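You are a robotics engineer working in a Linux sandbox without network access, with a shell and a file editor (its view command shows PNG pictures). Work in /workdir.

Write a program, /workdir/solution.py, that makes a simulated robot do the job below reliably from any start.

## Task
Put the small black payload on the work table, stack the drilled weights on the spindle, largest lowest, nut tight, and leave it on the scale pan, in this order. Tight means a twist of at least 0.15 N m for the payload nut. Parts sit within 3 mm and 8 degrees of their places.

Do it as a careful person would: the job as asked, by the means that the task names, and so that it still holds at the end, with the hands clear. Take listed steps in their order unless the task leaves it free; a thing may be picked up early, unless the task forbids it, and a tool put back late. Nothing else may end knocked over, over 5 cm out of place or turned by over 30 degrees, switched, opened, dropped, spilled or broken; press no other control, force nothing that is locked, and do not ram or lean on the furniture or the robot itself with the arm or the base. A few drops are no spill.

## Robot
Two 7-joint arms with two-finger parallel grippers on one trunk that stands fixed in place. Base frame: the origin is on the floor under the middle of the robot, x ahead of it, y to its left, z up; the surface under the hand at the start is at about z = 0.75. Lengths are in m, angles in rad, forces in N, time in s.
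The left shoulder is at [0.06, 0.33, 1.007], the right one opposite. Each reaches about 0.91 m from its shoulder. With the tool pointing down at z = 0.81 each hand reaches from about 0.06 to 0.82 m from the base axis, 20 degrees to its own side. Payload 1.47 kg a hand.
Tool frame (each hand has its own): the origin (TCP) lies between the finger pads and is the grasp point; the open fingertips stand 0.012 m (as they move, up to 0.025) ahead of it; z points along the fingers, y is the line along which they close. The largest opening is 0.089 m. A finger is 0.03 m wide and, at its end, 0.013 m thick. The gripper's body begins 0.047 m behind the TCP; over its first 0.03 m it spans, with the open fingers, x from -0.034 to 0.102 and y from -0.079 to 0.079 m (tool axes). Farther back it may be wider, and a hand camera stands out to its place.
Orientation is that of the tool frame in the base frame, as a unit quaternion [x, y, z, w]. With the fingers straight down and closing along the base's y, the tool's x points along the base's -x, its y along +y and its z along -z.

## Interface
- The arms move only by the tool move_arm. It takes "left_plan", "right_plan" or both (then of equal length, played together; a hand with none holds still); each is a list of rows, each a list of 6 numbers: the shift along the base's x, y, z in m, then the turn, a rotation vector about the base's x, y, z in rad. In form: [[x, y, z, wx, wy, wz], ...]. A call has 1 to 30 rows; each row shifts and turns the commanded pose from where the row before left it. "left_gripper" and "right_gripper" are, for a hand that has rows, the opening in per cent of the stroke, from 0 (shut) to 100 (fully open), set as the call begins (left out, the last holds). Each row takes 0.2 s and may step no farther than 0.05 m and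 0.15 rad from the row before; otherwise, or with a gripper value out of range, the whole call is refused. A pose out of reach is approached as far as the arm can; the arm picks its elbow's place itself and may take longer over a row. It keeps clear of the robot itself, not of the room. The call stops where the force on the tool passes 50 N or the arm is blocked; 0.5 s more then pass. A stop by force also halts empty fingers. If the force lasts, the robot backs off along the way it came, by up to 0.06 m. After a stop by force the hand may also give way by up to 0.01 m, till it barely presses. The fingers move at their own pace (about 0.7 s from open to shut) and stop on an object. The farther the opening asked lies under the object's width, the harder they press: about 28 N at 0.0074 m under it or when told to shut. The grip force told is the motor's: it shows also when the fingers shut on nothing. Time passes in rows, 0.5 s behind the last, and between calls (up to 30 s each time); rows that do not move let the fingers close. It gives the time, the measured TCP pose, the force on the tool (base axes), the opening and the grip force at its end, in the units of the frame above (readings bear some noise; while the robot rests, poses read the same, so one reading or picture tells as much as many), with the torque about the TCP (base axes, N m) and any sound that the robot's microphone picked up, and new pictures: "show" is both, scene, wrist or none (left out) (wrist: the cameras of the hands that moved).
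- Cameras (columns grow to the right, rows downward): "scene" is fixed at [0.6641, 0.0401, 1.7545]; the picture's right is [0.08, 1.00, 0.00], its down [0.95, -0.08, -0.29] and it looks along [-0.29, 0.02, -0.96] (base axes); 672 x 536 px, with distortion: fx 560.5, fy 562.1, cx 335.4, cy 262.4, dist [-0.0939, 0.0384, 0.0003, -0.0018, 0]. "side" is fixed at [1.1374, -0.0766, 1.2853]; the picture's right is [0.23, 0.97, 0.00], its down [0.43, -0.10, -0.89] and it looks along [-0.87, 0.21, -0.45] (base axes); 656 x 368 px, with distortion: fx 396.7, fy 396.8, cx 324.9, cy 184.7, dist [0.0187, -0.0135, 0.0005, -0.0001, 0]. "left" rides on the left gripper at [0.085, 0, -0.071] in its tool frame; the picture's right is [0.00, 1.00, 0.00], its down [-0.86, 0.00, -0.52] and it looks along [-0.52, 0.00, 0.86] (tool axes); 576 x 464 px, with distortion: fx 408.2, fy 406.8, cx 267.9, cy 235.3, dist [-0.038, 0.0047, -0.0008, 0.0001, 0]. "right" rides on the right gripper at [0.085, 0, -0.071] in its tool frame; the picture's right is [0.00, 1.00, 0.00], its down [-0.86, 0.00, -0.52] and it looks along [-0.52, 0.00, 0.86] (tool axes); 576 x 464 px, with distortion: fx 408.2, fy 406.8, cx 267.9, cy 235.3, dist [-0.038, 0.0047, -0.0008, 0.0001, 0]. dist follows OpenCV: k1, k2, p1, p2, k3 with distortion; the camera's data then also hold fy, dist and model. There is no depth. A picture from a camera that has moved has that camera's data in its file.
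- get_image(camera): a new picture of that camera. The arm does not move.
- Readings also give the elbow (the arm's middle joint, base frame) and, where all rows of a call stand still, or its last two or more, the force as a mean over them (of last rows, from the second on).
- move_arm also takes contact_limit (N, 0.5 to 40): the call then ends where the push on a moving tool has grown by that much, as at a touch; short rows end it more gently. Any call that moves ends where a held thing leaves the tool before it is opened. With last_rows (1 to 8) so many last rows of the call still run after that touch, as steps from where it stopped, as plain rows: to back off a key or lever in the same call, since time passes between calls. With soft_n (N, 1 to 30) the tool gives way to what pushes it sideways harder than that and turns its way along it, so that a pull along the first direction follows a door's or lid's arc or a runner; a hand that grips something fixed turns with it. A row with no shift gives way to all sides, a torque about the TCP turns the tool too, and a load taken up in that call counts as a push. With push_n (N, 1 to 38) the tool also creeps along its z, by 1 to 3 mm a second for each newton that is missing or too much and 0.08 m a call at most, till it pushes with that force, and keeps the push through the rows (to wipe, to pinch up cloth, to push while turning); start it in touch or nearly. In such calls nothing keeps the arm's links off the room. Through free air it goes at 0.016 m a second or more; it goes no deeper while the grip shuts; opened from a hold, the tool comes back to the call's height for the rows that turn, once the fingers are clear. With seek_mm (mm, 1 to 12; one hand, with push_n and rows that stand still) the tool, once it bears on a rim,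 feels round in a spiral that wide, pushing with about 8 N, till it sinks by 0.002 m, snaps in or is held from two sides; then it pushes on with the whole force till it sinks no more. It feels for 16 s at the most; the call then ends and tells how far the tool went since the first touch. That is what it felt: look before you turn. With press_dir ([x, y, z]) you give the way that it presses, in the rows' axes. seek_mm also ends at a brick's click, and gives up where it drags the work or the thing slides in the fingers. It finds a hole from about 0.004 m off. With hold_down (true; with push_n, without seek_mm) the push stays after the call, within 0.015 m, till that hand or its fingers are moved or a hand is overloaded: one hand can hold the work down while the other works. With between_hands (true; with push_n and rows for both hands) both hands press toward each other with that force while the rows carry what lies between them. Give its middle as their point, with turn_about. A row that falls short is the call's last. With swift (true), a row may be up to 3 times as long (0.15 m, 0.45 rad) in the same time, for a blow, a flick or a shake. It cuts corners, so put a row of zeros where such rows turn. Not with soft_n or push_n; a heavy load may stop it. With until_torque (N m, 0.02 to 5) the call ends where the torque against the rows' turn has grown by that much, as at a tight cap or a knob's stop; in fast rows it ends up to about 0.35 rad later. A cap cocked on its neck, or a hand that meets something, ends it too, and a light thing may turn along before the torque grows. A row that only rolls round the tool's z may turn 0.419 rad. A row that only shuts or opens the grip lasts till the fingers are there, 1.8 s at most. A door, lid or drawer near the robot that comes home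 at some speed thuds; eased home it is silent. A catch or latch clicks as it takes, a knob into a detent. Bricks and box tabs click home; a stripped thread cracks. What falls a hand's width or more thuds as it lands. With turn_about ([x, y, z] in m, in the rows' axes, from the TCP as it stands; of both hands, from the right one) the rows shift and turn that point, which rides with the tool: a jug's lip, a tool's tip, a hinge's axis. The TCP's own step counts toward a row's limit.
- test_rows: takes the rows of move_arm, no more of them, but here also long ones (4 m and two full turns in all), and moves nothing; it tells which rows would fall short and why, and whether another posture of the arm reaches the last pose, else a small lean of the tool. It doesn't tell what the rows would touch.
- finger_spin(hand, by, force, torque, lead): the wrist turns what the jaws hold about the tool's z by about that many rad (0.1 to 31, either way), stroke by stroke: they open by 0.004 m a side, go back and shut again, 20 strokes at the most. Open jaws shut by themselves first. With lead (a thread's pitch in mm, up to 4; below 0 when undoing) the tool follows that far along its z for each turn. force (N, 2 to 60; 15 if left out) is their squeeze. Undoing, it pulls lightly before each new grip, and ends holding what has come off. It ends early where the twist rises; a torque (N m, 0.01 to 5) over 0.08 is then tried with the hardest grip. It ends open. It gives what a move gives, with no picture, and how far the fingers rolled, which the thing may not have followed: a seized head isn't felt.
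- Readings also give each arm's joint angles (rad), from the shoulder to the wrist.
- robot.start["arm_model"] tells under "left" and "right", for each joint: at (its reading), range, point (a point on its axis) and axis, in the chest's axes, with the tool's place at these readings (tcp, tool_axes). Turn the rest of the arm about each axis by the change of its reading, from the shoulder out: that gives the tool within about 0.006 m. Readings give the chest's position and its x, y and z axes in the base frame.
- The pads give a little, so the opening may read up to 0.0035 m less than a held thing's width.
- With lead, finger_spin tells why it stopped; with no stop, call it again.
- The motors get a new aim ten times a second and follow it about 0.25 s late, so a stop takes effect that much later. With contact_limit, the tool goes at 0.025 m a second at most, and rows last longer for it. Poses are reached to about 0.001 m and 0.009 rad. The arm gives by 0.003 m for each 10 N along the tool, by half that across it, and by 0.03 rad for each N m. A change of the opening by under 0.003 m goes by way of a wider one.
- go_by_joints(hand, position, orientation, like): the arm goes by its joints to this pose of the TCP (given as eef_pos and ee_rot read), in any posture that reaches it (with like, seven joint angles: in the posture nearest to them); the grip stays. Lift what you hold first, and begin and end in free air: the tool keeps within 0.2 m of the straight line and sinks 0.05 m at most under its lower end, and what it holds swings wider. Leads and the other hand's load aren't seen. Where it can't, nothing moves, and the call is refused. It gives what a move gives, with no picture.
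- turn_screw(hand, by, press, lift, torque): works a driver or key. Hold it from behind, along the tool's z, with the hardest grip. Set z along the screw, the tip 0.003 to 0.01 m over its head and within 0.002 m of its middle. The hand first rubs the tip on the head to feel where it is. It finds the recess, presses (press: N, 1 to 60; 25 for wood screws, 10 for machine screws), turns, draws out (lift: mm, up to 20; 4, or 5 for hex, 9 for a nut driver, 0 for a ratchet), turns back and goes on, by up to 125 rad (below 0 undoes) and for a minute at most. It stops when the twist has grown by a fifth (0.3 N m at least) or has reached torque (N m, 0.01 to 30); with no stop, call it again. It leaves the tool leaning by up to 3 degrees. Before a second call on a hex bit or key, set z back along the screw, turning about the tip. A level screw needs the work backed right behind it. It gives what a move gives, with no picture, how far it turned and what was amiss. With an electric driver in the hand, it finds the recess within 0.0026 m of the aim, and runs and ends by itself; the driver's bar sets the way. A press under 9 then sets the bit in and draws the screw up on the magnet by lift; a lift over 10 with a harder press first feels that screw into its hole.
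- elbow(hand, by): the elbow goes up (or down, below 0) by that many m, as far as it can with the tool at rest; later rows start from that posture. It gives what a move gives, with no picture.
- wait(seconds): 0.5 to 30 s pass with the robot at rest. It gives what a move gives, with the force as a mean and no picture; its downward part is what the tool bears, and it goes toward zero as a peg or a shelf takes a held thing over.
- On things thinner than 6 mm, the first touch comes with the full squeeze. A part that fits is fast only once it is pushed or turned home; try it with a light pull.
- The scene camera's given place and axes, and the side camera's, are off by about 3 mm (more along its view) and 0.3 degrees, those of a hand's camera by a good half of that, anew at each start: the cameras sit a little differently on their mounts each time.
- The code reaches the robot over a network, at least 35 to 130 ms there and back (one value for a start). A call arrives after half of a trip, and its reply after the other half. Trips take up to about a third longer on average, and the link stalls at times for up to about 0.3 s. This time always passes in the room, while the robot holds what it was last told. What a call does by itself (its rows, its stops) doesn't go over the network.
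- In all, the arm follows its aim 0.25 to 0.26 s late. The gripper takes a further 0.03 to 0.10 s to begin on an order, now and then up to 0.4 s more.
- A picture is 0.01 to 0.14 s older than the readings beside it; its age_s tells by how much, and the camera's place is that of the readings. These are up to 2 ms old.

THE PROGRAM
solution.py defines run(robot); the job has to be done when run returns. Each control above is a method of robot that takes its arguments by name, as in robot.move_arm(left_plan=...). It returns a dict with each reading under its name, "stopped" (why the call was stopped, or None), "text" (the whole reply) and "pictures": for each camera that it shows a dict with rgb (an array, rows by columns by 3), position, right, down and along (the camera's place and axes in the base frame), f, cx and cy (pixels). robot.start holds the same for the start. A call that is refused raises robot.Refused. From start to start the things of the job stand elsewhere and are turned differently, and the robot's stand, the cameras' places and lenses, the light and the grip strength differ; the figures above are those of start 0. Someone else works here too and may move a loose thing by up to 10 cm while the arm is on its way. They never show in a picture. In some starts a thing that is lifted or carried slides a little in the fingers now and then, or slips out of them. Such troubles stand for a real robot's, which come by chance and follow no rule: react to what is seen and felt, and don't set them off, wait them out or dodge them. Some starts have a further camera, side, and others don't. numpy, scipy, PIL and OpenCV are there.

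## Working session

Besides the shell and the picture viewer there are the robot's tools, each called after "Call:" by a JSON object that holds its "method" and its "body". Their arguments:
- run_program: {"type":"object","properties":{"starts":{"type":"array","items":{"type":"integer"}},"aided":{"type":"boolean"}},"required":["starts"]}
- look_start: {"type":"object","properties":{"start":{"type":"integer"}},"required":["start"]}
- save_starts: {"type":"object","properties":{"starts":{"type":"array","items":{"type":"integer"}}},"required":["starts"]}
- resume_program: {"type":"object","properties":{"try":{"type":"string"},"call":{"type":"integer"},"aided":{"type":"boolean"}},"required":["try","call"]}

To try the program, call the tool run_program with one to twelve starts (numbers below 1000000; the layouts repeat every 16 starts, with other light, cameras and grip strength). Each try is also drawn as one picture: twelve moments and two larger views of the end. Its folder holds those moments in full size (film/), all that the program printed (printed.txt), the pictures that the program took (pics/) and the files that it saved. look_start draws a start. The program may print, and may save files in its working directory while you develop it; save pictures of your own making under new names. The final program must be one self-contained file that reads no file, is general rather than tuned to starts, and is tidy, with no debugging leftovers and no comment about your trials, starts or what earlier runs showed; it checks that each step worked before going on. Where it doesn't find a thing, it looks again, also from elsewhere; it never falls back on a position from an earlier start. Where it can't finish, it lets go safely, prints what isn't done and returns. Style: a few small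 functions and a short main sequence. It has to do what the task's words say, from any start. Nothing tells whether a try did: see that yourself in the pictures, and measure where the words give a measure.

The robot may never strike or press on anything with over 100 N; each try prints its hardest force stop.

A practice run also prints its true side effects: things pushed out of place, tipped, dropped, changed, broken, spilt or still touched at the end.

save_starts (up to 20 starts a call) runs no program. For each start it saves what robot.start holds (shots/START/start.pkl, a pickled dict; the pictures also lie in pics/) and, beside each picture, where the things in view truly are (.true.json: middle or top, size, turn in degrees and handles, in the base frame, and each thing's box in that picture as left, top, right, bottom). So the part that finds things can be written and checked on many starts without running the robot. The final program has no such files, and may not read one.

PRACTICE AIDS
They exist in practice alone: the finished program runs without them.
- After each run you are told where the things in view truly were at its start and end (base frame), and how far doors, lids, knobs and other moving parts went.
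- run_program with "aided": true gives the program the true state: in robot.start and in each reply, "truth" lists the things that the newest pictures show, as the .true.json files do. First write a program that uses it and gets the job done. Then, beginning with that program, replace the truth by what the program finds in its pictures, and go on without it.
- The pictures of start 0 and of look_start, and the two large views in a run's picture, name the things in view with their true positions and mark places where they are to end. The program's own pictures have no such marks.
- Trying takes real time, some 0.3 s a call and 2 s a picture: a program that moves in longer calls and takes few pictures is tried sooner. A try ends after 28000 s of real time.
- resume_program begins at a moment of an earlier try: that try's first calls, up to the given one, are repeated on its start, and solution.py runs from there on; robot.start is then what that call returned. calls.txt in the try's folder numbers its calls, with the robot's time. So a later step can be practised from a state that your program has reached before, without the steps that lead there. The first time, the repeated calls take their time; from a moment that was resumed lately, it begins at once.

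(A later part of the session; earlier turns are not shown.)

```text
truly, parts that move: scale power switch turns from -12 (shut) to 12 (open) degrees: 12 at the start, 12 to 12 on the way, 12 at the end; zero key slides from 0 (shut) to 1 (open) mm: -0 at the start, -0 to -0 on the way, -0 at the end; pieces key slides from 0 (shut) to 1 (open) mm: -0 at the start, -0 to -0 on the way, -0 at the end; unit key slides from 0 (shut) to 1 (open) mm: -0 at the start, -0 to -0 on the way, -0 at the end; tare key slides from 0 (shut) to 1 (open) mm: -0 at the start, -0 to -0 on the way, -0 at the end; memory plus key slides from 0 (shut) to 1 (open) mm: -0 at the start, -0 to -0 on the way, -0 at the end; cal key slides from 0 (shut) to 1 (open) mm: -0 at the start, -0 to -0 on the way, -0 at the end; weight case lid turns from 0 (shut) to 105 (open) degrees: -0 at the start, -0 to -0 on the way, -0 at the end
Could not put the large weight on the spindle: the fingers missed the large weight.
The nut is tight: 0.27 N m.
Done.

start 99: the program ran to its end; ended at 538 s after 237 calls; force stops 0; side effects: none; picture: runs/041_start99/film.png
truly, at the start (base frame, m): small black payload middle [0.512, 0.266, 0.875], turned 9.0 degrees; work table top [0.707, -0.15, 0.75], turned 0.0 degrees; scale pan top [0.516, 0.271, 0.857], turned 1.0 degrees; payload spindle middle [0.376, -0.003, 0.785], turned -121.0 degrees; large drilled weight middle [0.289, 0.192, 0.76], turned -21.0 degrees; medium drilled weight middle [0.538, 0.043, 0.758], turned -12.0 degrees; small drilled weight middle [0.684, 0.056, 0.756], turned 106.0 degrees; payload nut middle [0.672, -0.08, 0.757], turned 146.0 degrees; two kilo iron weight middle [0.401, 0.262, 0.879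], turned 37.0 degrees; steel scale pan middle [0.46, 0.27, 0.851], turned 1.0 degrees; scale power switch middle [0.343, 0.231, 0.805], turned to 12.0 degrees (shut -12.0, open 12.0); bench scale middle [0.46, 0.243, 0.802], turned 1.0 degrees; zero key middle [0.507, 0.14, 0.821], slid to -0.0 (shut 0.0, open 0.001); tare key middle [0.524, 0.14, 0.821], slid to -0.0 (shut 0.0, open 0.001); unit key middle [0.542, 0.14, 0.821], slid to -0.0 (shut 0.0, open 0.001); pieces key middle [0.502, 0.125, 0.809], slid to -0.0 (shut 0.0, open 0.001)
truly, at the end (base frame, m): small black payload middle [0.654, 0.267, 0.768], turned 9.0 degrees; scale pan top [0.516, 0.271, 0.857], turned 1.0 degrees; payload spindle middle [0.517, 0.263, 0.892], turned -62.0 degrees; large drilled weight middle [0.517, 0.264, 0.877], turned 39.0 degrees; medium drilled weight middle [0.517, 0.264, 0.896], turned 48.0 degrees; small drilled weight middle [0.517, 0.264, 0.911], turned 102.0 degrees; payload nut middle [0.517, 0.263, 0.924], turned 178.0 degrees; lid middle [0.32, -0.485, 0.96], turned -55.0 degrees; water bottle middle [0.32, -0.485, 0.856], turned -55.0 degrees; ballast tub middle [0.428, -0.462, 0.793], turned 28.0 degrees; unit key middle [0.542, 0.14, 0.821], slid to -0.0 (shut 0.0, open 0.001); tare key middle [0.524, 0.14, 0.821], slid to -0.0 (shut 0.0, open 0.001); lab beaker middle [0.468, -0.312, 0.797], turned 65.0 degrees
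truly, parts that move: scale power switch turns from -12 (shut) to 12 (open) degrees: 12 at the start, 12 to 12 on the way, 12 at the end; zero key slides from 0 (shut) to 1 (open) mm: -0 at the start, -0 to -0 on the way, -0 at the end; tare key slides from 0 (shut) to 1 (open) mm: -0 at the start, -0 to -0 on the way, -0 at the end; unit key slides from 0 (shut) to 1 (open) mm: -0 at the start, -0 to -0 on the way, -0 at the end; pieces key slides from 0 (shut) to 1 (open) mm: -0 at the start, -0 to -0 on the way, -0 at the end; memory plus key slides from 0 (shut) to 1 (open) mm: -0 at the start, -0 to -0 on the way, -0 at the end; cal key slides from 0 (shut) to 1 (open) mm: -0 at the start, -0 to -0 on the way, -0 at the end; weight case lid turns from 0 (shut) to 105 (open) degrees: -0 at the start, -0 to -0 on the way, -0 at the end
The nut is tight: 0.25 N m.
Done.

start 100: the program ran to its end; ended at 530 s after 237 calls; force stops 0; side effects: none; picture: runs/041_start100/film.png
truly, at the start (base frame, m): small black payload middle [0.477, 0.238, 0.875], turned 2.0 degrees; work table top [0.657, -0.15, 0.75], turned 0.0 degrees; scale pan top [0.481, 0.242, 0.857], turned -6.0 degrees; payload spindle middle [0.281, -0.001, 0.785], turned -74.0 degrees; large drilled weight middle [0.538, 0.013, 0.76], turned 116.0 degrees; medium drilled weight middle [0.243, 0.083, 0.758], turned -30.0 degrees; small drilled weight middle [0.464, -0.004, 0.756], turned -114.0 degrees; payload nut middle [0.643, 0.036, 0.757], turned -6.0 degrees; two kilo iron weight middle [0.366, 0.249, 0.879], turned 29.0 degrees; steel scale pan middle [0.425, 0.248, 0.851], turned -6.0 degrees; five hundred gram iron weight middle [0.396, -0.128, 0.769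], turned -6.0 degrees; zero key middle [0.455, 0.114, 0.821], slid to -0.0 (shut 0.0, open 0.001); scale power switch middle [0.304, 0.225, 0.805], turned to 12.0 degrees (shut -12.0, open 12.0); one kilo iron weight middle [0.3, -0.136, 0.773], turned 4.0 degrees; tare key middle [0.473, 0.112, 0.821], slid to -0.0 (shut 0.0, open 0.001); hundred gram iron weight middle [0.468, -0.106, 0.764], turned -12.0 degrees
truly, at the end (base frame, m): small black payload middle [0.615, 0.22, 0.768], turned 2.0 degrees; scale pan top [0.481, 0.242, 0.857], turned -6.0 degrees; payload spindle middle [0.478, 0.237, 0.892], turned -3.0 degrees; large drilled weight middle [0.478, 0.237, 0.877], turned -173.0 degrees; medium drilled weight middle [0.477, 0.236, 0.896], turned 62.0 degrees; small drilled weight middle [0.478, 0.237, 0.911], turned -83.0 degrees; payload nut middle [0.478, 0.237, 0.924], turned 37.0 degrees; lid middle [0.27, -0.485, 0.96], turned -55.0 degrees; water bottle middle [0.27, -0.485, 0.856], turned -55.0 degrees; ballast tub middle [0.378, -0.462, 0.793], turned 28.0 degrees; jar lid middle [0.585, -0.415, 0.834], turned -35.0 degrees; lab beaker middle [0.418, -0.312, 0.797], turned 65.0 degrees
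truly, parts that move: zero key slides from 0 (shut) to 1 (open) mm: -0 at the start, -0 to -0 on the way, -0 at the end; scale power switch turns from -12 (shut) to 12 (open) degrees: 12 at the start, 12 to 12 on the way, 12 at the end; tare key slides from 0 (shut) to 1 (open) mm: -0 at the start, -0 to -0 on the way, -0 at the end; pieces key slides from 0 (shut) to 1 (open) mm: -0 at the start, -0 to -0 on the way, -0 at the end; memory plus key slides from 0 (shut) to 1 (open) mm: -0 at the start, -0 to -0 on the way, -0 at the end; unit key slides from 0 (shut) to 1 (open) mm: -0 at the start, -0 to -0 on the way, -0 at the end; cal key slides from 0 (shut) to 1 (open) mm: -0 at the start, -0 to -0 on the way, -0 at the end; weight case lid turns from 0 (shut) to 105 (open) degrees: -0 at the start, -0 to -0 on the way, -0 at the end
The nut is tight: 0.24 N m.
Done.

start 101: the program ran to its end; ended at 667 s after 317 calls; force stops 0; side effects: none; picture: runs/041_start101/film.png
truly, at the start (base frame, m): small black payload middle [0.495, 0.317, 0.875], turned 9.0 degrees; scale pan top [0.499, 0.321, 0.857], turned 1.0 degrees; payload spindle middle [0.259, 0.249, 0.785], turned -35.0 degrees; large drilled weight middle [0.395, 0.087, 0.76], turned -153.0 degrees; medium drilled weight middle [0.548, 0.099, 0.758], turned -80.0 degrees; small drilled weight middle [0.3, 0.079, 0.756], turned -66.0 degrees; payload nut middle [0.616, 0.152, 0.757], turned -100.0 degrees; two kilo iron weight middle [0.384, 0.314, 0.879], turned 37.0 degrees; zero key middle [0.489, 0.19, 0.821], slid to -0.0 (shut 0.0, open 0.001); tare key middle [0.507, 0.191, 0.821], slid to -0.0 (shut 0.0, open 0.001); pieces key middle [0.484, 0.176,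 0.809], slid to -0.0 (shut 0.0, open 0.001); memory plus key middle [0.502, 0.176, 0.809], slid to -0.0 (shut 0.0, open 0.001); hundred gram iron weight middle [0.468, -0.006, 0.764], turned -12.0 degrees; unit key middle [0.525, 0.191, 0.821], slid to -0.0 (shut 0.0, open 0.001); cal key middle [0.52, 0.176, 0.809], slid to -0.0 (shut 0.0, open 0.001); five hundred gram iron weight middle [0.396, -0.028, 0.769], turned -6.0 degrees
truly, at the end (base frame, m): small black payload middle [0.638, 0.308, 0.768], turned 8.0 degrees; scale pan top [0.499, 0.321, 0.857], turned 1.0 degrees; payload spindle middle [0.499, 0.313, 0.892], turned 17.0 degrees; large drilled weight middle [0.498, 0.312, 0.877], turned -95.0 degrees; medium drilled weight middle [0.498, 0.313, 0.896], turned -25.0 degrees; small drilled weight middle [0.498, 0.313, 0.911], turned 165.0 degrees; payload nut middle [0.499, 0.313, 0.924], turned -90.0 degrees; lid middle [0.27, -0.385, 0.96], turned -55.0 degrees; water bottle middle [0.27, -0.385, 0.856], turned -55.0 degrees; pencil middle [0.301, -0.599, 0.825], turned 1.0 degrees; ballast tub middle [0.378, -0.362, 0.793], turned 28.0 degrees; pen pot middle [0.285, -0.6, 0.799], turned 0.0 degrees
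truly, parts that move: zero key slides from 0 (shut) to 1 (open) mm: -0 at the start, -0 to -0 on the way, -0 at the end; tare key slides from 0 (shut) to 1 (open) mm: -0 at the start, -0 to -0 on the way, -0 at the end; pieces key slides from 0 (shut) to 1 (open) mm: -0 at the start, -0 to -0 on the way, -0 at the end; memory plus key slides from 0 (shut) to 1 (open) mm: -0 at the start, -0 to -0 on the way, -0 at the end; unit key slides from 0 (shut) to 1 (open) mm: -0 at the start, -0 to -0 on the way, -0 at the end; cal key slides from 0 (shut) to 1 (open) mm: -0 at the start, -0 to -0 on the way, -0 at the end; scale power switch turns from -12 (shut) to 12 (open) degrees: 12 at the start, 12 to 12 on the way, 12 at the end; weight case lid turns from 0 (shut) to 105 (open) degrees: -0 at the start, -0 to -0 on the way, -0 at the end
Could not put the nut on the spindle: the nut slipped out of the fingers.
The nut is tight: 0.23 N m.
Done.

start 104: the program ran to its end; ended at 558 s after 254 calls; force stops 0; side effects: none; picture: runs/041_start104/film.png
truly, at the start (base frame, m): small black payload middle [0.657, 0.182, 0.875], turned -5.0 degrees; work table top [0.757, -0.2, 0.75], turned 0.0 degrees; scale pan top [0.661, 0.185, 0.857], turned -13.0 degrees; payload spindle middle [0.396, 0.058, 0.785], turned -10.0 degrees; large drilled weight middle [0.425, -0.045, 0.76], turned 19.0 degrees; medium drilled weight middle [0.506, -0.065, 0.758], turned -84.0 degrees; small drilled weight middle [0.61, -0.031, 0.756], turned -19.0 degrees; payload nut middle [0.671, -0.06, 0.757], turned -138.0 degrees; two kilo iron weight middle [0.548, 0.204, 0.879], turned 23.0 degrees; steel scale pan middle [0.607, 0.197, 0.851], turned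 -12.0 degrees; scale power switch middle [0.484, 0.187, 0.805], turned to 12.0 degrees (shut -12.0, open 12.0); one kilo iron weight middle [0.4, -0.186, 0.773], turned 4.0 degrees; bench scale middle [0.601, 0.171, 0.802], turned -12.0 degrees; five hundred gram iron weight middle [0.496, -0.178, 0.769], turned -6.0 degrees
truly, at the end (base frame, m): small black payload middle [0.402, 0.195, 0.768], turned 136.0 degrees; work table top [0.757, -0.2, 0.75], turned 0.0 degrees; scale pan top [0.661, 0.185, 0.857], turned -13.0 degrees; payload spindle middle [0.648, 0.182, 0.892], turned 39.0 degrees; large drilled weight middle [0.647, 0.182, 0.877], turned -53.0 degrees; medium drilled weight middle [0.648, 0.182, 0.896], turned -98.0 degrees; small drilled weight middle [0.649, 0.182, 0.911], turned 109.0 degrees; payload nut middle [0.648, 0.182, 0.924], turned -115.0 degrees; lid middle [0.37, -0.535, 0.96], turned -55.0 degrees; water bottle middle [0.37, -0.535, 0.856], turned -55.0 degrees; two kilo iron weight middle [0.548, 0.204, 0.879], turned 23.0 degrees; steel scale pan middle [0.607, 0.197, 0.851], turned -12.0 degrees; zero key middle [0.621, 0.06, 0.821], slid to -0.0 (shut 0.0, open 0.001); tare key middle [0.639, 0.056, 0.821], slid to -0.0 (shut 0.0, open 0.001); unit key middle [0.657, 0.052, 0.821], slid to -0.0 (shut 0.0, open 0.001); ballast tub middle [0.478, -0.512, 0.793], turned 28.0 degrees
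truly, parts that move: scale power switch turns from -12 (shut) to 12 (open) degrees: 12 at the start, 12 to 12 on the way, 12 at the end; zero key slides from 0 (shut) to 1 (open) mm: -0 at the start, -0 to -0 on the way, -0 at the end; tare key slides from 0 (shut) to 1 (open) mm: -0 at the start, -0 to -0 on the way, -0 at the end; unit key slides from 0 (shut) to 1 (open) mm: -0 at the start, -0 to -0 on the way, -0 at the end; pieces key slides from 0 (shut) to 1 (open) mm: -0 at the start, -0 to -0 on the way, -0 at the end; memory plus key slides from 0 (shut) to 1 (open) mm: -0 at the start, -0 to -0 on the way, -0 at the end; cal key slides from 0 (shut) to 1 (open) mm: -0 at the start, -0 to -0 on the way, -0 at the end; weight case lid turns from 0 (shut) to 105 (open) degrees: -0 at the start, -0 to -0 on the way, -0 at the end
The nut is tight: 0.25 N m.
Done.

start 106: the program ran to its end; ended at 617 s after 282 calls; force stops 0; side effects: none; picture: runs/041_start106/film.png
truly, at the start (base frame, m): small black payload middle [0.59, 0.223, 0.875], turned 8.0 degrees; scale pan top [0.594, 0.227, 0.857], turned 0.0 degrees; payload spindle middle [0.369, 0.135, 0.785], turned 54.0 degrees; large drilled weight middle [0.444, 0.007, 0.76], turned 113.0 degrees; medium drilled weight middle [0.595, -0.008, 0.758], turned 21.0 degrees; small drilled weight middle [0.695, 0.142, 0.756], turned 91.0 degrees; payload nut middle [0.365, -0.014, 0.757], turned -174.0 degrees; two kilo iron weight middle [0.479, 0.221, 0.879], turned 36.0 degrees; scale power switch middle [0.42, 0.191, 0.805], turned to 12.0 degrees (shut -12.0, open 12.0); steel scale pan middle [0.538, 0.227, 0.851], turned 0.0 degrees; one kilo iron weight middle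 [0.4, -0.136, 0.773], turned 4.0 degrees; five hundred gram iron weight middle [0.496, -0.128, 0.769], turned -6.0 degrees; wooden weight tray middle [0.49, -0.135, 0.758], turned 0.0 degrees; zero key middle [0.582, 0.097, 0.821], slid to -0.0 (shut 0.0, open 0.001); pieces key middle [0.577, 0.082, 0.809], slid to -0.0 (shut 0.0, open 0.001); tare key middle [0.6, 0.097, 0.821], slid to -0.0 (shut 0.0, open 0.001)
truly, at the end (base frame, m): small black payload middle [0.725, 0.243, 0.768], turned 8.0 degrees; work table top [0.757, -0.15, 0.75], turned 0.0 degrees; scale pan top [0.594, 0.227, 0.857], turned 0.0 degrees; payload spindle middle [0.594, 0.226, 0.892], turned 80.0 degrees; large drilled weight middle [0.594, 0.226, 0.877], turned 82.0 degrees; medium drilled weight middle [0.594, 0.226, 0.896], turned -30.0 degrees; small drilled weight middle [0.594, 0.226, 0.911], turned -160.0 degrees; payload nut middle [0.594, 0.226, 0.924], turned -157.0 degrees; lid middle [0.37, -0.485, 0.96], turned -55.0 degrees; water bottle middle [0.37, -0.485, 0.856], turned -55.0 degrees; two kilo iron weight middle [0.479, 0.221, 0.879], turned 36.0 degrees; steel scale pan middle [0.538, 0.227, 0.851], turned 0.0 degrees; unit key middle [0.618, 0.097, 0.821], slid to -0.0 (shut 0.0, open 0.001); tare key middle [0.6, 0.097, 0.821], slid to -0.0 (shut 0.0, open 0.001); zero key middle [0.582, 0.097, 0.821], slid to -0.0 (shut 0.0, open 0.001); ballast tub middle [0.478, -0.462, 0.793], turned 28.0 degrees
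truly, parts that move: scale power switch turns from -12 (shut) to 12 (open) degrees: 12 at the start, 12 to 12 on the way, 12 at the end; zero key slides from 0 (shut) to 1 (open) mm: -0 at the start, -0 to -0 on the way, -0 at the end; pieces key slides from 0 (shut) to 1 (open) mm: -0 at the start, -0 to -0 on the way, -0 at the end; tare key slides from 0 (shut) to 1 (open) mm: -0 at the start, -0 to -0 on the way, -0 at the end; unit key slides from 0 (shut) to 1 (open) mm: -0 at the start, -0 to -0 on the way, -0 at the end; cal key slides from 0 (shut) to 1 (open) mm: -0 at the start, -0 to -0 on the way, -0 at the end; memory plus key slides from 0 (shut) to 1 (open) mm: -0 at the start, -0 to -0 on the way, -0 at the end
Could not put the large weight on the spindle: the fingers missed the spindle.
The nut is tight: 0.26 N m.
Done.
```

```bash
cd /workdir; ls; wc -l src/*.py; cat build.sh; cat tr.sh
```

```text
base.py
build.sh
cal.py
clean.py
cmd_.py
data.py
drops.py
ed.py
exp1.py
held.py
holes.py
kin.py
lg.py
mont.py
off.py
pics
py
rp.py
runs
shots
solution.py
src
src_v1
src_v2
src_v3
src_v4
src_v5
src_v6
src_v7
src_v8
start0
t1.py
t88.py
t88b.py
t90.py
t90b.py
t91.py
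t_a.py
t_a2.py
t_arm.py
t_ask.py
t_col.py
t_cov.py
t_dbg.py
t_dbg2.py
t_fall.py
t_find.py
t_fit.py
t_gl.py
t_inv.py
t_iron.py
t_map.py
t_nw.py
t_par.py
t_pay.py
t_res.py
t_route.py
t_slips.py
t_sv.py
t_sweep.py
t_taper.py
t_taper2.py
t_thr.py
t_top.py
t_top2.py
t_turn.py
t_turn2.py
t_wall.py
tr.sh
truth.py
viz
  231 src/arm.py
   87 src/dev.py
   62 src/head.py
  571 src/job.py
   15 src/scen_drop.py
   26 src/scen_inv.py
   25 src/scen_lay.py
   15 src/scen_nut.py
   19 src/scen_stroke.py
   26 src/scen_tip.py
   39 src/scen_wall.py
  311 src/vision.py
 1427 total
#!/bin/sh
# ./build.sh [dev [scenario]]
cd /workdir; cat src/head.py src/vision.py src/arm.py src/job.py > clean.py
if [ "$1" = dev ]; then cat clean.py src/dev.py ${2:+src/scen_$2.py} > solution.py; else cp clean.py solution.py; fi
python3 -c "import ast;ast.parse(open('solution.py').read())" && wc -l clean.py
#!/bin/sh
# tr.sh RUN [from] [count]
sed 's/name: [a-z ]*,//; s/size: [^]]*],//; s/,foot_top_z: [^]]*]//; s/TROUBLE/!!/' runs/$1/trace.txt | tail -n +${2:-2} | head -${3:-70} | grep -v "free_hands $" | cut -c1-150
```

```bash
cd /workdir; cat src/head.py src/vision.py
```

```text
"""Takes the payload off the scale, stacks the drilled weights on the spindle, tightens the nut
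and leaves the stack on the scale pan."""
from collections import namedtuple
from functools import partial
from itertools import product, starmap, takewhile

import cv2
import numpy as np
from scipy import ndimage
from scipy.optimize import least_squares
from scipy.spatial import ConvexHull
from scipy.spatial.transform import Rotation

Pose = namedtuple("Pose", "position yaw tilt")
Sighting = namedtuple("Sighting", "foot yaw score misfit lean", defaults=[0.0])
Hold = namedtuple("Hold", "part offset tilt width")
# A part's outline has `radius` (half the width across flats) at `height`, and `low_radius` at `low`.
# `top` is the height of its middle: the hole's mouth, the rod's tip or the screw's head.
# The fingertips grip it `grip_height` over its foot.
Part = namedtuple("Part", "name colour hexagon radius height low_radius low top grip_width grip_height")

LARGE = Part("large weight", "iron", True, 0.023, 0.021, 0.0202, 0.001, 0.0198, 0.046, 0.003)
MEDIUM = Part("medium weight", "iron", True, 0.017, 0.017, 0.015, 0.001, 0.016, 0.034, 0.003)
SMALL = Part("small weight", "iron", True, 0.0136, 0.013, 0.012, 0.001, 0.0123, 0.0272, 0.003)
NUT = Part("nut", "brass", False, 0.0127, 0.014, 0.0127, 0.0045, 0.0144, 0.0258, 0.003)
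SPINDLE = Part("spindle", "steel", False, 0.022, 0.009, 0.022, 0.009, 0.07, 0.006, 0.045)
STACK = Part("stack", "iron", True, 0.023, 0.03, 0.0202, 0.01, 0.074, 0.0258, 0.063)
BOLTED = Part("bolted stack", "brass", False, 0.013, 0.074, 0.013, 0.074, 0.074, 0.0258, 0.063)
DROPPED_STACK = BOLTED._replace(name="dropped stack", grip_width=0.046, grip_height=0.003)
PAYLOAD = LARGE._replace(name="payload", top=0.038)
BIG_WEIGHT = LARGE._replace(name="weight on the pan", radius=0.056, height=0.044, low_radius=0.05)
STACKS = STACK, BOLTED, DROPPED_STACK
THIRD_RINGS = {PAYLOAD: [(0.017, 0.036)], NUT: [(0.007, 0.0)]}
# Where a toppled stack shows each colour: mm along it from the large weight's base, to either side, and up.
TOPPLED_MARKS = {"steel": [(0, 0, 50), (-1, 12, 47)],
                 "brass": [(58, 0, 26), (57, 9, 22)],
                 "iron": [(14, 22, 30), (18, 0, 46), (34, 15, 25), (46, 11, 21)],
                 "light": [(14, 30, 28), (34, 23, 22), (47, 19, 18)]}

TABLE, PAN, CLUTTER_TOP, TALL_TOP, HOVER = 0.75, 0.857, 0.795, 0.97, 0.94
CARRY_LEVELS = CLUTTER_TOP + 0.015, PAN + 0.02, PAN + 0.085, TALL_TOP + 0.01
ROD_TIP, ROD_RADIUS, HOLE_RADIUS, SCREW_RADIUS = 0.82, 0.003, 0.0037, 0.005
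SEATS = {LARGE: 0.759, MEDIUM: 0.780, SMALL: 0.797, NUT: 0.810}
SCALE_SIZE = np.array([0.233, 0.289])
AREA = (0.16, 0.92), (-0.3, 0.62)
FULL_OPENING, ELBOW_BULGE, WORK_MARGIN = 0.0889, 0.11, 0.12
UP = np.array([0.0, 0.0, 1.0])

PARKS = {"left": Pose(np.array([0.64, 0.12, 1.25]), 2.8, 0.8),
         "right": Pose(np.array([0.35, -0.45, 1.2]), 2.75, 0.3)}
LOOKOUTS = {"right": [Pose(np.array([0.30, 0.02, 1.04]), -np.pi / 2, 0.7),
                      Pose(np.array([0.50, -0.06, 1.04]), np.pi, 0.54)],
            "left": [Pose(np.array([0.68, 0.05, 1.04]), np.pi, 0.54),
                     Pose(np.array([0.60, 0.20, 1.08]), np.pi, 0.25)]}
CALIBRATION_VIEWS = [(-1, -0.03, 0.95), (-1, -0.04, 0.88), (-1, 0.06, 0.88), (1, 0.06, 0.88), (1, -0.04, 0.88),
                     (0, -0.03, 0.88), (0, 0.05, 0.88)]
MEETING = np.array([0.45, 0.0, 0.95])
TILTS, LOW_TILTS = list(np.radians([0, 8, 16, 24, 32, -8])), list(np.radians([-16, -22]))
WOUND, STROKE, STROKES = np.radians(335), np.radians(310), 8
NUDGES = 0.001 * np.array([[0, 0], [0, 0], [1.2, 0], [-1.2, 0], [0, 1], [0, -1]])
TIGHT_ENOUGH, AMPLY_TIGHT = 0.18, 0.24
SURE, ATTEMPTS = 0.6, 10


def unit(angle):
    return np.stack([np.cos(angle), np.sin(angle), np.zeros_like(angle)], -1)


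def apart(a, b):
    return np.linalg.norm((a - b)[..., :2], axis=-1)


def plane(xs, ys, z):
    return np.stack(np.broadcast_arrays(xs[:, None], ys[None, :], z), -1)


class View:
    """A picture with its camera, and its colours measured against the table's wood."""

    def __init__(self, picture, mount_error=np.zeros(6)):
        self.lens = picture
        self.correct(mount_error)
        rgb = cv2.GaussianBlur(picture["rgb"].astype(np.float32), (0, 0), 0.7) + 6
        light = rgb.mean(2)
        red, yellow = np.log(rgb[..., 0] / rgb[..., 1]), np.log(rgb[..., 1] / rgb[..., 2])
        woody = (red > 0.12) & (red < 0.55) & (yellow > 0.2) & (yellow < 0.75) & (light > 70)
        red0, yellow0, light0 = [np.median(c[woody]) if woody.any() else usual
                                 for c, usual in ((red, 0.3), (yellow, 0.4), (light, 150))]
        shade = light / np.float32(light0)
        red, yellow = red - np.float32(red0), yellow - np.float32(yellow0)
        brass = np.clip((yellow - red) / 0.6, 0, 1)
        grey = np.clip(-(red + yellow) / np.float32(red0 + yellow0), 0, 1)
        steel = grey * np.minimum(shade / 0.4, 1)
        glare = ndimage.binary_dilation((steel > 0.8) & (shade > 1.1))
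        bore = ndimage.binary_dilation(ndimage.binary_fill_holes(glare) & ~glare & (brass > 0.5), iterations=4)
        brass[glare & ndimage.binary_propagation(bore, mask=glare)] = 1
        self.layers = {
            "light": shade,
            "bright": np.log(shade),
            "dark": -np.log(shade),
            "iron": (1 - np.minimum(shade / 0.8, 1)) * (0.7 + 0.3 * grey),
            "brass": ndimage.grey_closing(brass, 5),
            "steel": steel,
            "wood": np.float32((abs(red) < 0.18) & (abs(yellow) < 0.16) & (shade > 0.68)),
        }

    def correct(self, mount_error):
        axes = np.array([self.lens[k] for k in ("right", "down", "along")]).T
        self.eye = self.lens["position"] + axes @ mount_error[:3]
        self.axes = axes @ Rotation.from_rotvec(mount_error[3:]).as_matrix()
        return self

    def project(self, points):
        local = (points - self.eye) @ self.axes
        depth = np.maximum(local[..., 2], 1e-6)
        x, y = np.clip(local[..., 0] / depth, -1.2, 1.2), np.clip(local[..., 1] / depth, -1.2, 1.2)
        k1, k2, p1, p2, k3 = self.lens["dist"]
        r2 = x * x + y * y
        gain = 1 + r2 * (k1 + r2 * (k2 + r2 * k3))
        u = x * gain + 2 * p1 * x * y + p2 * (r2 + 2 * x * x)
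        v = y * gain + 2 * p2 * x * y + p1 * (r2 + 2 * y * y)
        return self.lens["f"] * u + self.lens["cx"], self.lens["fy"] * v + self.lens["cy"]

    def sample(self, layer, points):
        u, v = self.project(points)
        return ndimage.map_coordinates(self.layers[layer], [v, u], order=1)

    def pixel_size(self, point):
        return np.linalg.norm(point - self.eye) / self.lens["f"]


def outline(view, part, foot, yaw):
    """Points of a standing part's silhouette, and their outward directions."""
    if part.hexagon:
        out = unit(np.repeat(yaw + np.radians(np.arange(30, 390, 60)), 12))
        shape = out + np.tile(np.linspace(-0.45, 0.45, 12), 6)[:, None] * np.cross(UP, out)
    else:
        shape = out = unit(np.radians(np.arange(0, 360, 5.0)))
    top = foot + part.radius * shape + part.height * UP
    low = foot + part.low_radius * shape + part.low * UP
    side_shows = (np.cross(np.cross(UP, out), top - low) * (view.eye - top)).sum(1) > 0
    return np.where(side_shows[:, None], low, top), out


def edge_offsets(view, layer, points, out, reach):
    """How far outward of each point the layer falls most steeply, and by how much."""
    step = view.pixel_size(points[0]) / 2
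    offsets = np.arange(-int(reach / step) - 3, int(reach / step) + 4) * step
    profile = view.sample(layer, points[:, None] + offsets[:, None] * out[:, None])
    fall = profile[:, :-4] - profile[:, 4:]
    best, rows = fall[:, 1:-1].argmax(1) + 1, np.arange(len(fall))
    before, peak, after = (fall[rows, best + k] for k in (-1, 0, 1))
    vertex = np.clip((before - after) / np.minimum(before - 2 * peak + after, -1e-9) / 2, -1, 1)
    return offsets[best + 2] + vertex * step, peak


def fit_edges(view, layer, model, foot, yaw, reach, faint):
    """Move a model onto the picture's edges. Gives the pose, the share that fits, and the misfit in size."""
    foot, size = np.array(foot, float), max(view.pixel_size(foot), 0.0004)
    for span in (reach, reach / 2, reach / 4, 0):
        points, out = model(foot, yaw)
        found, strength = edge_offsets(view, layer, points, out, max(span, 2.5 * size))
        design = np.c_[out[:, :2], np.cross(points - foot, out)[:, 2], np.ones(len(out))]
        trust = weight = np.clip(strength / faint - 1, 0, 1)
        for slack in np.geomspace(max(span, 2 * size), size, 5):
            normal = design.T @ (design * weight[:, None]) + np.diag([0.1, 0.1, 1e-5, 3])
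            change = np.linalg.solve(normal, design.T @ (found * weight))
            weight = trust * np.exp(-((found - design @ change) / slack) ** 2)
        foot[:2] += change[:2]
        yaw += change[2]
    return Sighting(foot, yaw, weight.mean(), change[3])


def ring(radius, height, foot, yaw):
    out = unit(np.radians(np.arange(0, 360, 10.0)))
    return foot + radius * out + height * UP, out


def ring_light(view, foot, radius, height):
    return view.sample("light", ring(radius, height, foot, 0)[0])


def patches(view, layer, radius, level, height):
    """Feet of the things that show a round patch of that layer, the likeliest first."""
    points = plane(np.arange(*AREA[0], 0.002), np.arange(*AREA[1], 0.002), level + height)
    cells = np.arange(-int(900 * radius), int(900 * radius) + 1) * 0.002 / radius
    r = np.hypot(cells[:, None], cells[None, :])
    inner, outer = r < 0.9, (r > 1.3) & (r < 1.8)
    response = cv2.filter2D(view.sample(layer, points), -1, inner / inner.sum() - outer / outer.sum())
    steep = apart(points, view.eye) < view.eye[2] - level
    peaks = (response > 0.15) & (response == ndimage.maximum_filter(response, 11)) & steep
    return points[peaks][np.argsort(-response[peaks])][:12] - height * UP


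def fit_outline(view, part, foot, reach):
    fits = [fit_edges(view, part.colour, partial(outline, view, part), foot, yaw, reach, 0.08)
            for yaw in np.radians([0, 20, 40] if part.hexagon else [0])]
    return max(fits, key=lambda seen: seen.score)


def find_payload(view, part, level):
    """The payload shows as a bright screw head in the middle of a black hexagon."""
    for foot in patches(view, "bright", SCREW_RADIUS, level, part.top):
        head = fit_edges(view, "bright", partial(ring, SCREW_RADIUS, part.top), foot, 0, 0.003, 0.1)
        inside, *around = (ring_light(view, head.foot, r, part.top) for r in (0.003, 0.009, 0.012, 0.015))
        if head.score > 0.6 and abs(head.misfit) < 0.001 and np.median(inside) > 1.5 * np.percentile(around, 95):
            body = fit_outline(view, part, head.foot, 0.003)
            if body.score > 0.2:
                yield head._replace(yaw=body.yaw, score=head.score + body.score / 2)


def find_upright(view, part, level):
    """Weights and nut are told by outline, size and hole, the spindle by its bare grey disc."""
    for foot in patches(view, part.colour, part.radius, level, 0.7 * part.height + 0.3 * part.low):
        seen = fit_outline(view, part, foot, max(0.006, part.radius / 4))
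        middle, around = (np.median(ring_light(view, seen.foot, r, part.height - 0.001)) for r in (0.0015, 0.0065))
        if part is BIG_WEIGHT:
            likely = seen.score > 0.25 and abs(seen.misfit) < 0.004
        else:
            marked = around > 0.36 if part is SPINDLE else part in STACKS or middle < 0.8 * around
            likely = marked and seen.score > 0.42 and abs(seen.misfit) < 0.0018
        if likely:
            yield seen


def corners(part, lean):
    """The corners of a part that leans over toward +x by that angle, from the table under its base's middle."""
    count = 6 if part.hexagon else 24
    out = unit((2 * np.arange(count) + 1) * np.pi / count) / np.cos(np.pi / count)
    rings = [(part.low_radius, part.low), (part.radius, part.height)] + THIRD_RINGS.get(part, [])
    points = Rotation.from_euler("y", lean).apply(np.concatenate([r * out + h * UP for r, h in rings]))
    return points - points[:, 2].min() * UP


def silhouette(view, shape, foot, yaw):
    """Points round the silhouette of a convex shape, and their outward directions."""
    rays = foot + shape @ cv2.Rodrigues(yaw * UP)[0].T - view.eye
    flat = view.eye + rays * rays[:, 2].mean() / rays[:, 2:]
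    rim = flat[ConvexHull(flat[:, :2]).vertices]
    sides = np.roll(rim, -1, 0) - rim
    lengths = np.linalg.norm(sides, axis=1)
    along = (np.arange(72) + 0.5) / 72 * lengths.sum()
    side = np.searchsorted(lengths.cumsum(), along)
    ahead = sides[side] / lengths[side, None]
    return rim[side] + ahead * (along - (lengths.cumsum() - lengths)[side])[:, None], np.cross(ahead, UP)


def fallen_leans(part):
    """How far the part leans when it rests on its flank, on its top, or on the rims of two tiers."""
    on_flank = np.pi / 2 - np.arctan2(part.radius - part.low_radius, part.height - part.low)
    return [on_flank] + [np.pi] * part.hexagon + [np.radians(112)] * (part is PAYLOAD)


def find_fallen(view, part, level):
    """The part on its side, with its top toward the yaw, or a hexagonal one upside down."""
    for lean in fallen_leans(part):
        shape, yaws = corners(part, lean), np.radians([0, 20, 40] if lean == np.pi else range(0, 360, 30))
        ahead, _, up = shape.mean(0)
        for middle in patches(view, part.colour, part.radius, level, up):
            model = partial(silhouette, view, shape)
            fits = [fit_edges(view, part.colour, model, middle - ahead * unit(yaw), yaw, 0.008, 0.08) for yaw in yaws]
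            seen = max(fits, key=lambda seen: seen.score)
            if seen.score > (0.5 if part is PAYLOAD else SURE) and abs(seen.misfit) < 0.001:
                yield seen._replace(lean=lean)


def find_toppled(view, part, level):
    """The bolted stack on its side shows as a steel band, a dark cone and the brass nut in a row."""
    shifts, yaws = np.arange(-7, 8) * 0.002, np.radians(np.arange(0, 360, 5.0))
    axes = 0.001 * Rotation.from_rotvec(yaws[:, None] * UP).as_matrix()
    for middle in patches(view, "iron", LARGE.radius, level, 0.025):
        feet = middle + plane(shifts, shifts, 0).reshape(-1, 1, 3) - 0.018 * unit(yaws)
        scores = np.prod([np.mean([view.sample(layer, feet + axes @ (along, side * aside, up))
                                   for along, aside, up in marks for side in (-1, 1)], 0)
                          for layer, marks in TOPPLED_MARKS.items()], 0)
        best = np.unravel_index(scores.argmax(), scores.shape)
        if scores[best] > 0.2:
            yield Sighting(feet[best], yaws[best[1]], scores[best], 0, np.radians(104))


def is_sure(seen):
    return seen.score > SURE and abs(seen.misfit) < 0.0012


def find(views, part, levels=(TABLE,), allowed=is_sure, fallen=False, doubt=lambda seen: 0):
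    """The best sighting of the part at one of those levels, or None. Sharp views count for more."""
    finders = [find_payload if part is PAYLOAD else find_upright]
    finders += [find_toppled if part is DROPPED_STACK else find_fallen] * fallen
    found = [(seen.score - 100 * view.pixel_size(seen.foot) - doubt(seen), seen) for view in views for level in levels
             for finder in finders for seen in finder(view, part, level) if allowed(seen)]
    return max(found, key=lambda pair: pair[0])[1] if found else None


def fit_hole(view, part, foot, reach):
    hole = partial(ring, HOLE_RADIUS, part.top)
    seen = fit_edges(view, "dark", hole, foot, 0, reach, 0.04)
    return seen.foot if seen.score > 0.4 and abs(seen.misfit) < 0.0007 else None


def rod_outline(view, lowest, foot, yaw):
    """The sides and the far end of the rod, where it stands out of the stack."""
    away = np.arctan2(*(foot - view.eye)[1::-1])
    out = unit(away + np.radians(np.r_[[-90.0] * 10, np.linspace(-60, 60, 12), [90] * 10]))
    sides = np.linspace(lowest + 0.005, ROD_TIP - 0.002, 10)
    heights = np.r_[sides, [ROD_TIP - 0.0017] * 12, sides] - foot[2]
    return foot + ROD_RADIUS * out + heights[:, None] * UP, out


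def fit_rod(view, foot, seat):
    """The foot of the rod itself, where it can be made out over a stack as high as `seat`."""
    seen = fit_edges(view, "light", partial(rod_outline, view, seat), foot, 0, 0.002, 0.05)
    return seen.foot if seen.score > 0.5 and abs(seen.misfit) < 0.0008 and apart(seen.foot, foot) < 0.002 else foot


def convex(mask):
    rim = cv2.convexHull(cv2.findNonZero(np.uint8(mask)))
    return cv2.fillConvexPoly(np.zeros(mask.shape, np.uint8), rim, 1) > 0


class Table:
    """The table from above: the work area round the job's things, and how high all else is taken to stand."""

    STEP = 0.004

    def __init__(self, views, payload, parts):
        self.points = plane(np.arange(*AREA[0], self.STEP), np.arange(*AREA[1], self.STEP), TABLE)
        wood = np.any([ndimage.binary_opening(view.sample("wood", self.points) > 0.9, np.ones((4, 4)))
                       for view in views], 0)
        top = convex(wood)
        self.left_edge = self.points[top][:, 1].max()
        self.scale = self.scale_outline(wood, payload)
        own = np.any([self.near(seen.foot, part.radius + 0.015) for part, seen in parts.items()], 0)
        clutter = ndimage.binary_opening(top & ~wood & ~own & (self.distance(self.scale) > 0.05), np.ones((4, 4)))
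        self.inside = np.minimum(-self.distance(np.pad(top[1:-1, 1:-1], 1)),
                                 WORK_MARGIN - self.distance(convex(own | self.scale)))
        big = find(views, BIG_WEIGHT, [PAN], lambda seen: self.on_scale(seen.foot))
        tall = clutter & (self.inside < -0.05) | (self.points[..., 1] > self.left_edge)
        self.levels = [(CLUTTER_TOP, self.distance(clutter)),
                       (TALL_TOP, self.distance(tall)),
                       (PAN, self.distance(self.scale)),
                       (PAN + BIG_WEIGHT.height, self.distance(self.near(big.foot, 0.065) if big else self.scale))]

    def scale_outline(self, wood, payload):
        """The rectangle of the scale's size, under the payload, that hides the table best."""
        def within(points, yaw, margin):
            sides = unit(yaw + np.array([0, np.pi / 2]))
            return (abs(points @ sides.T) < SCALE_SIZE / 2 + margin).all(-1)

        cells = np.arange(-55, 56) * self.STEP
        fits = []
        for yaw in np.radians(np.arange(-90, 90, 2.0)):
            inner, outer = (within(plane(cells, cells, 0), yaw, margin) for margin in (0, 0.015))
            match = cv2.filter2D(np.float32(wood), -1, np.float32(outer) - 3 * inner, borderType=0)
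            match[~within(self.points - payload, yaw, -0.02)] = -np.inf
            fits.append((match.max(), yaw, match.argmax()))
        _, yaw, middle = max(fits)
        return within(self.points - self.points.reshape(-1, 3)[middle], yaw, 0.002)

    def distance(self, mask):
        return (ndimage.distance_transform_edt(~mask) - ndimage.distance_transform_edt(mask)) * self.STEP

    def cell(self, points):
        index = np.round((points - self.points[0, 0])[..., :2] / self.STEP).astype(int)
        return tuple(np.clip(index[..., k], 0, self.points.shape[k] - 1) for k in (0, 1))

    def near(self, point, radius):
        return apart(self.points, point) < radius

    def block(self, point):
        self.levels.append((point[2] + 0.01, self.distance(self.near(point, 0.03))))

    def on_scale(self, point):
        return self.scale[self.cell(point)]
```

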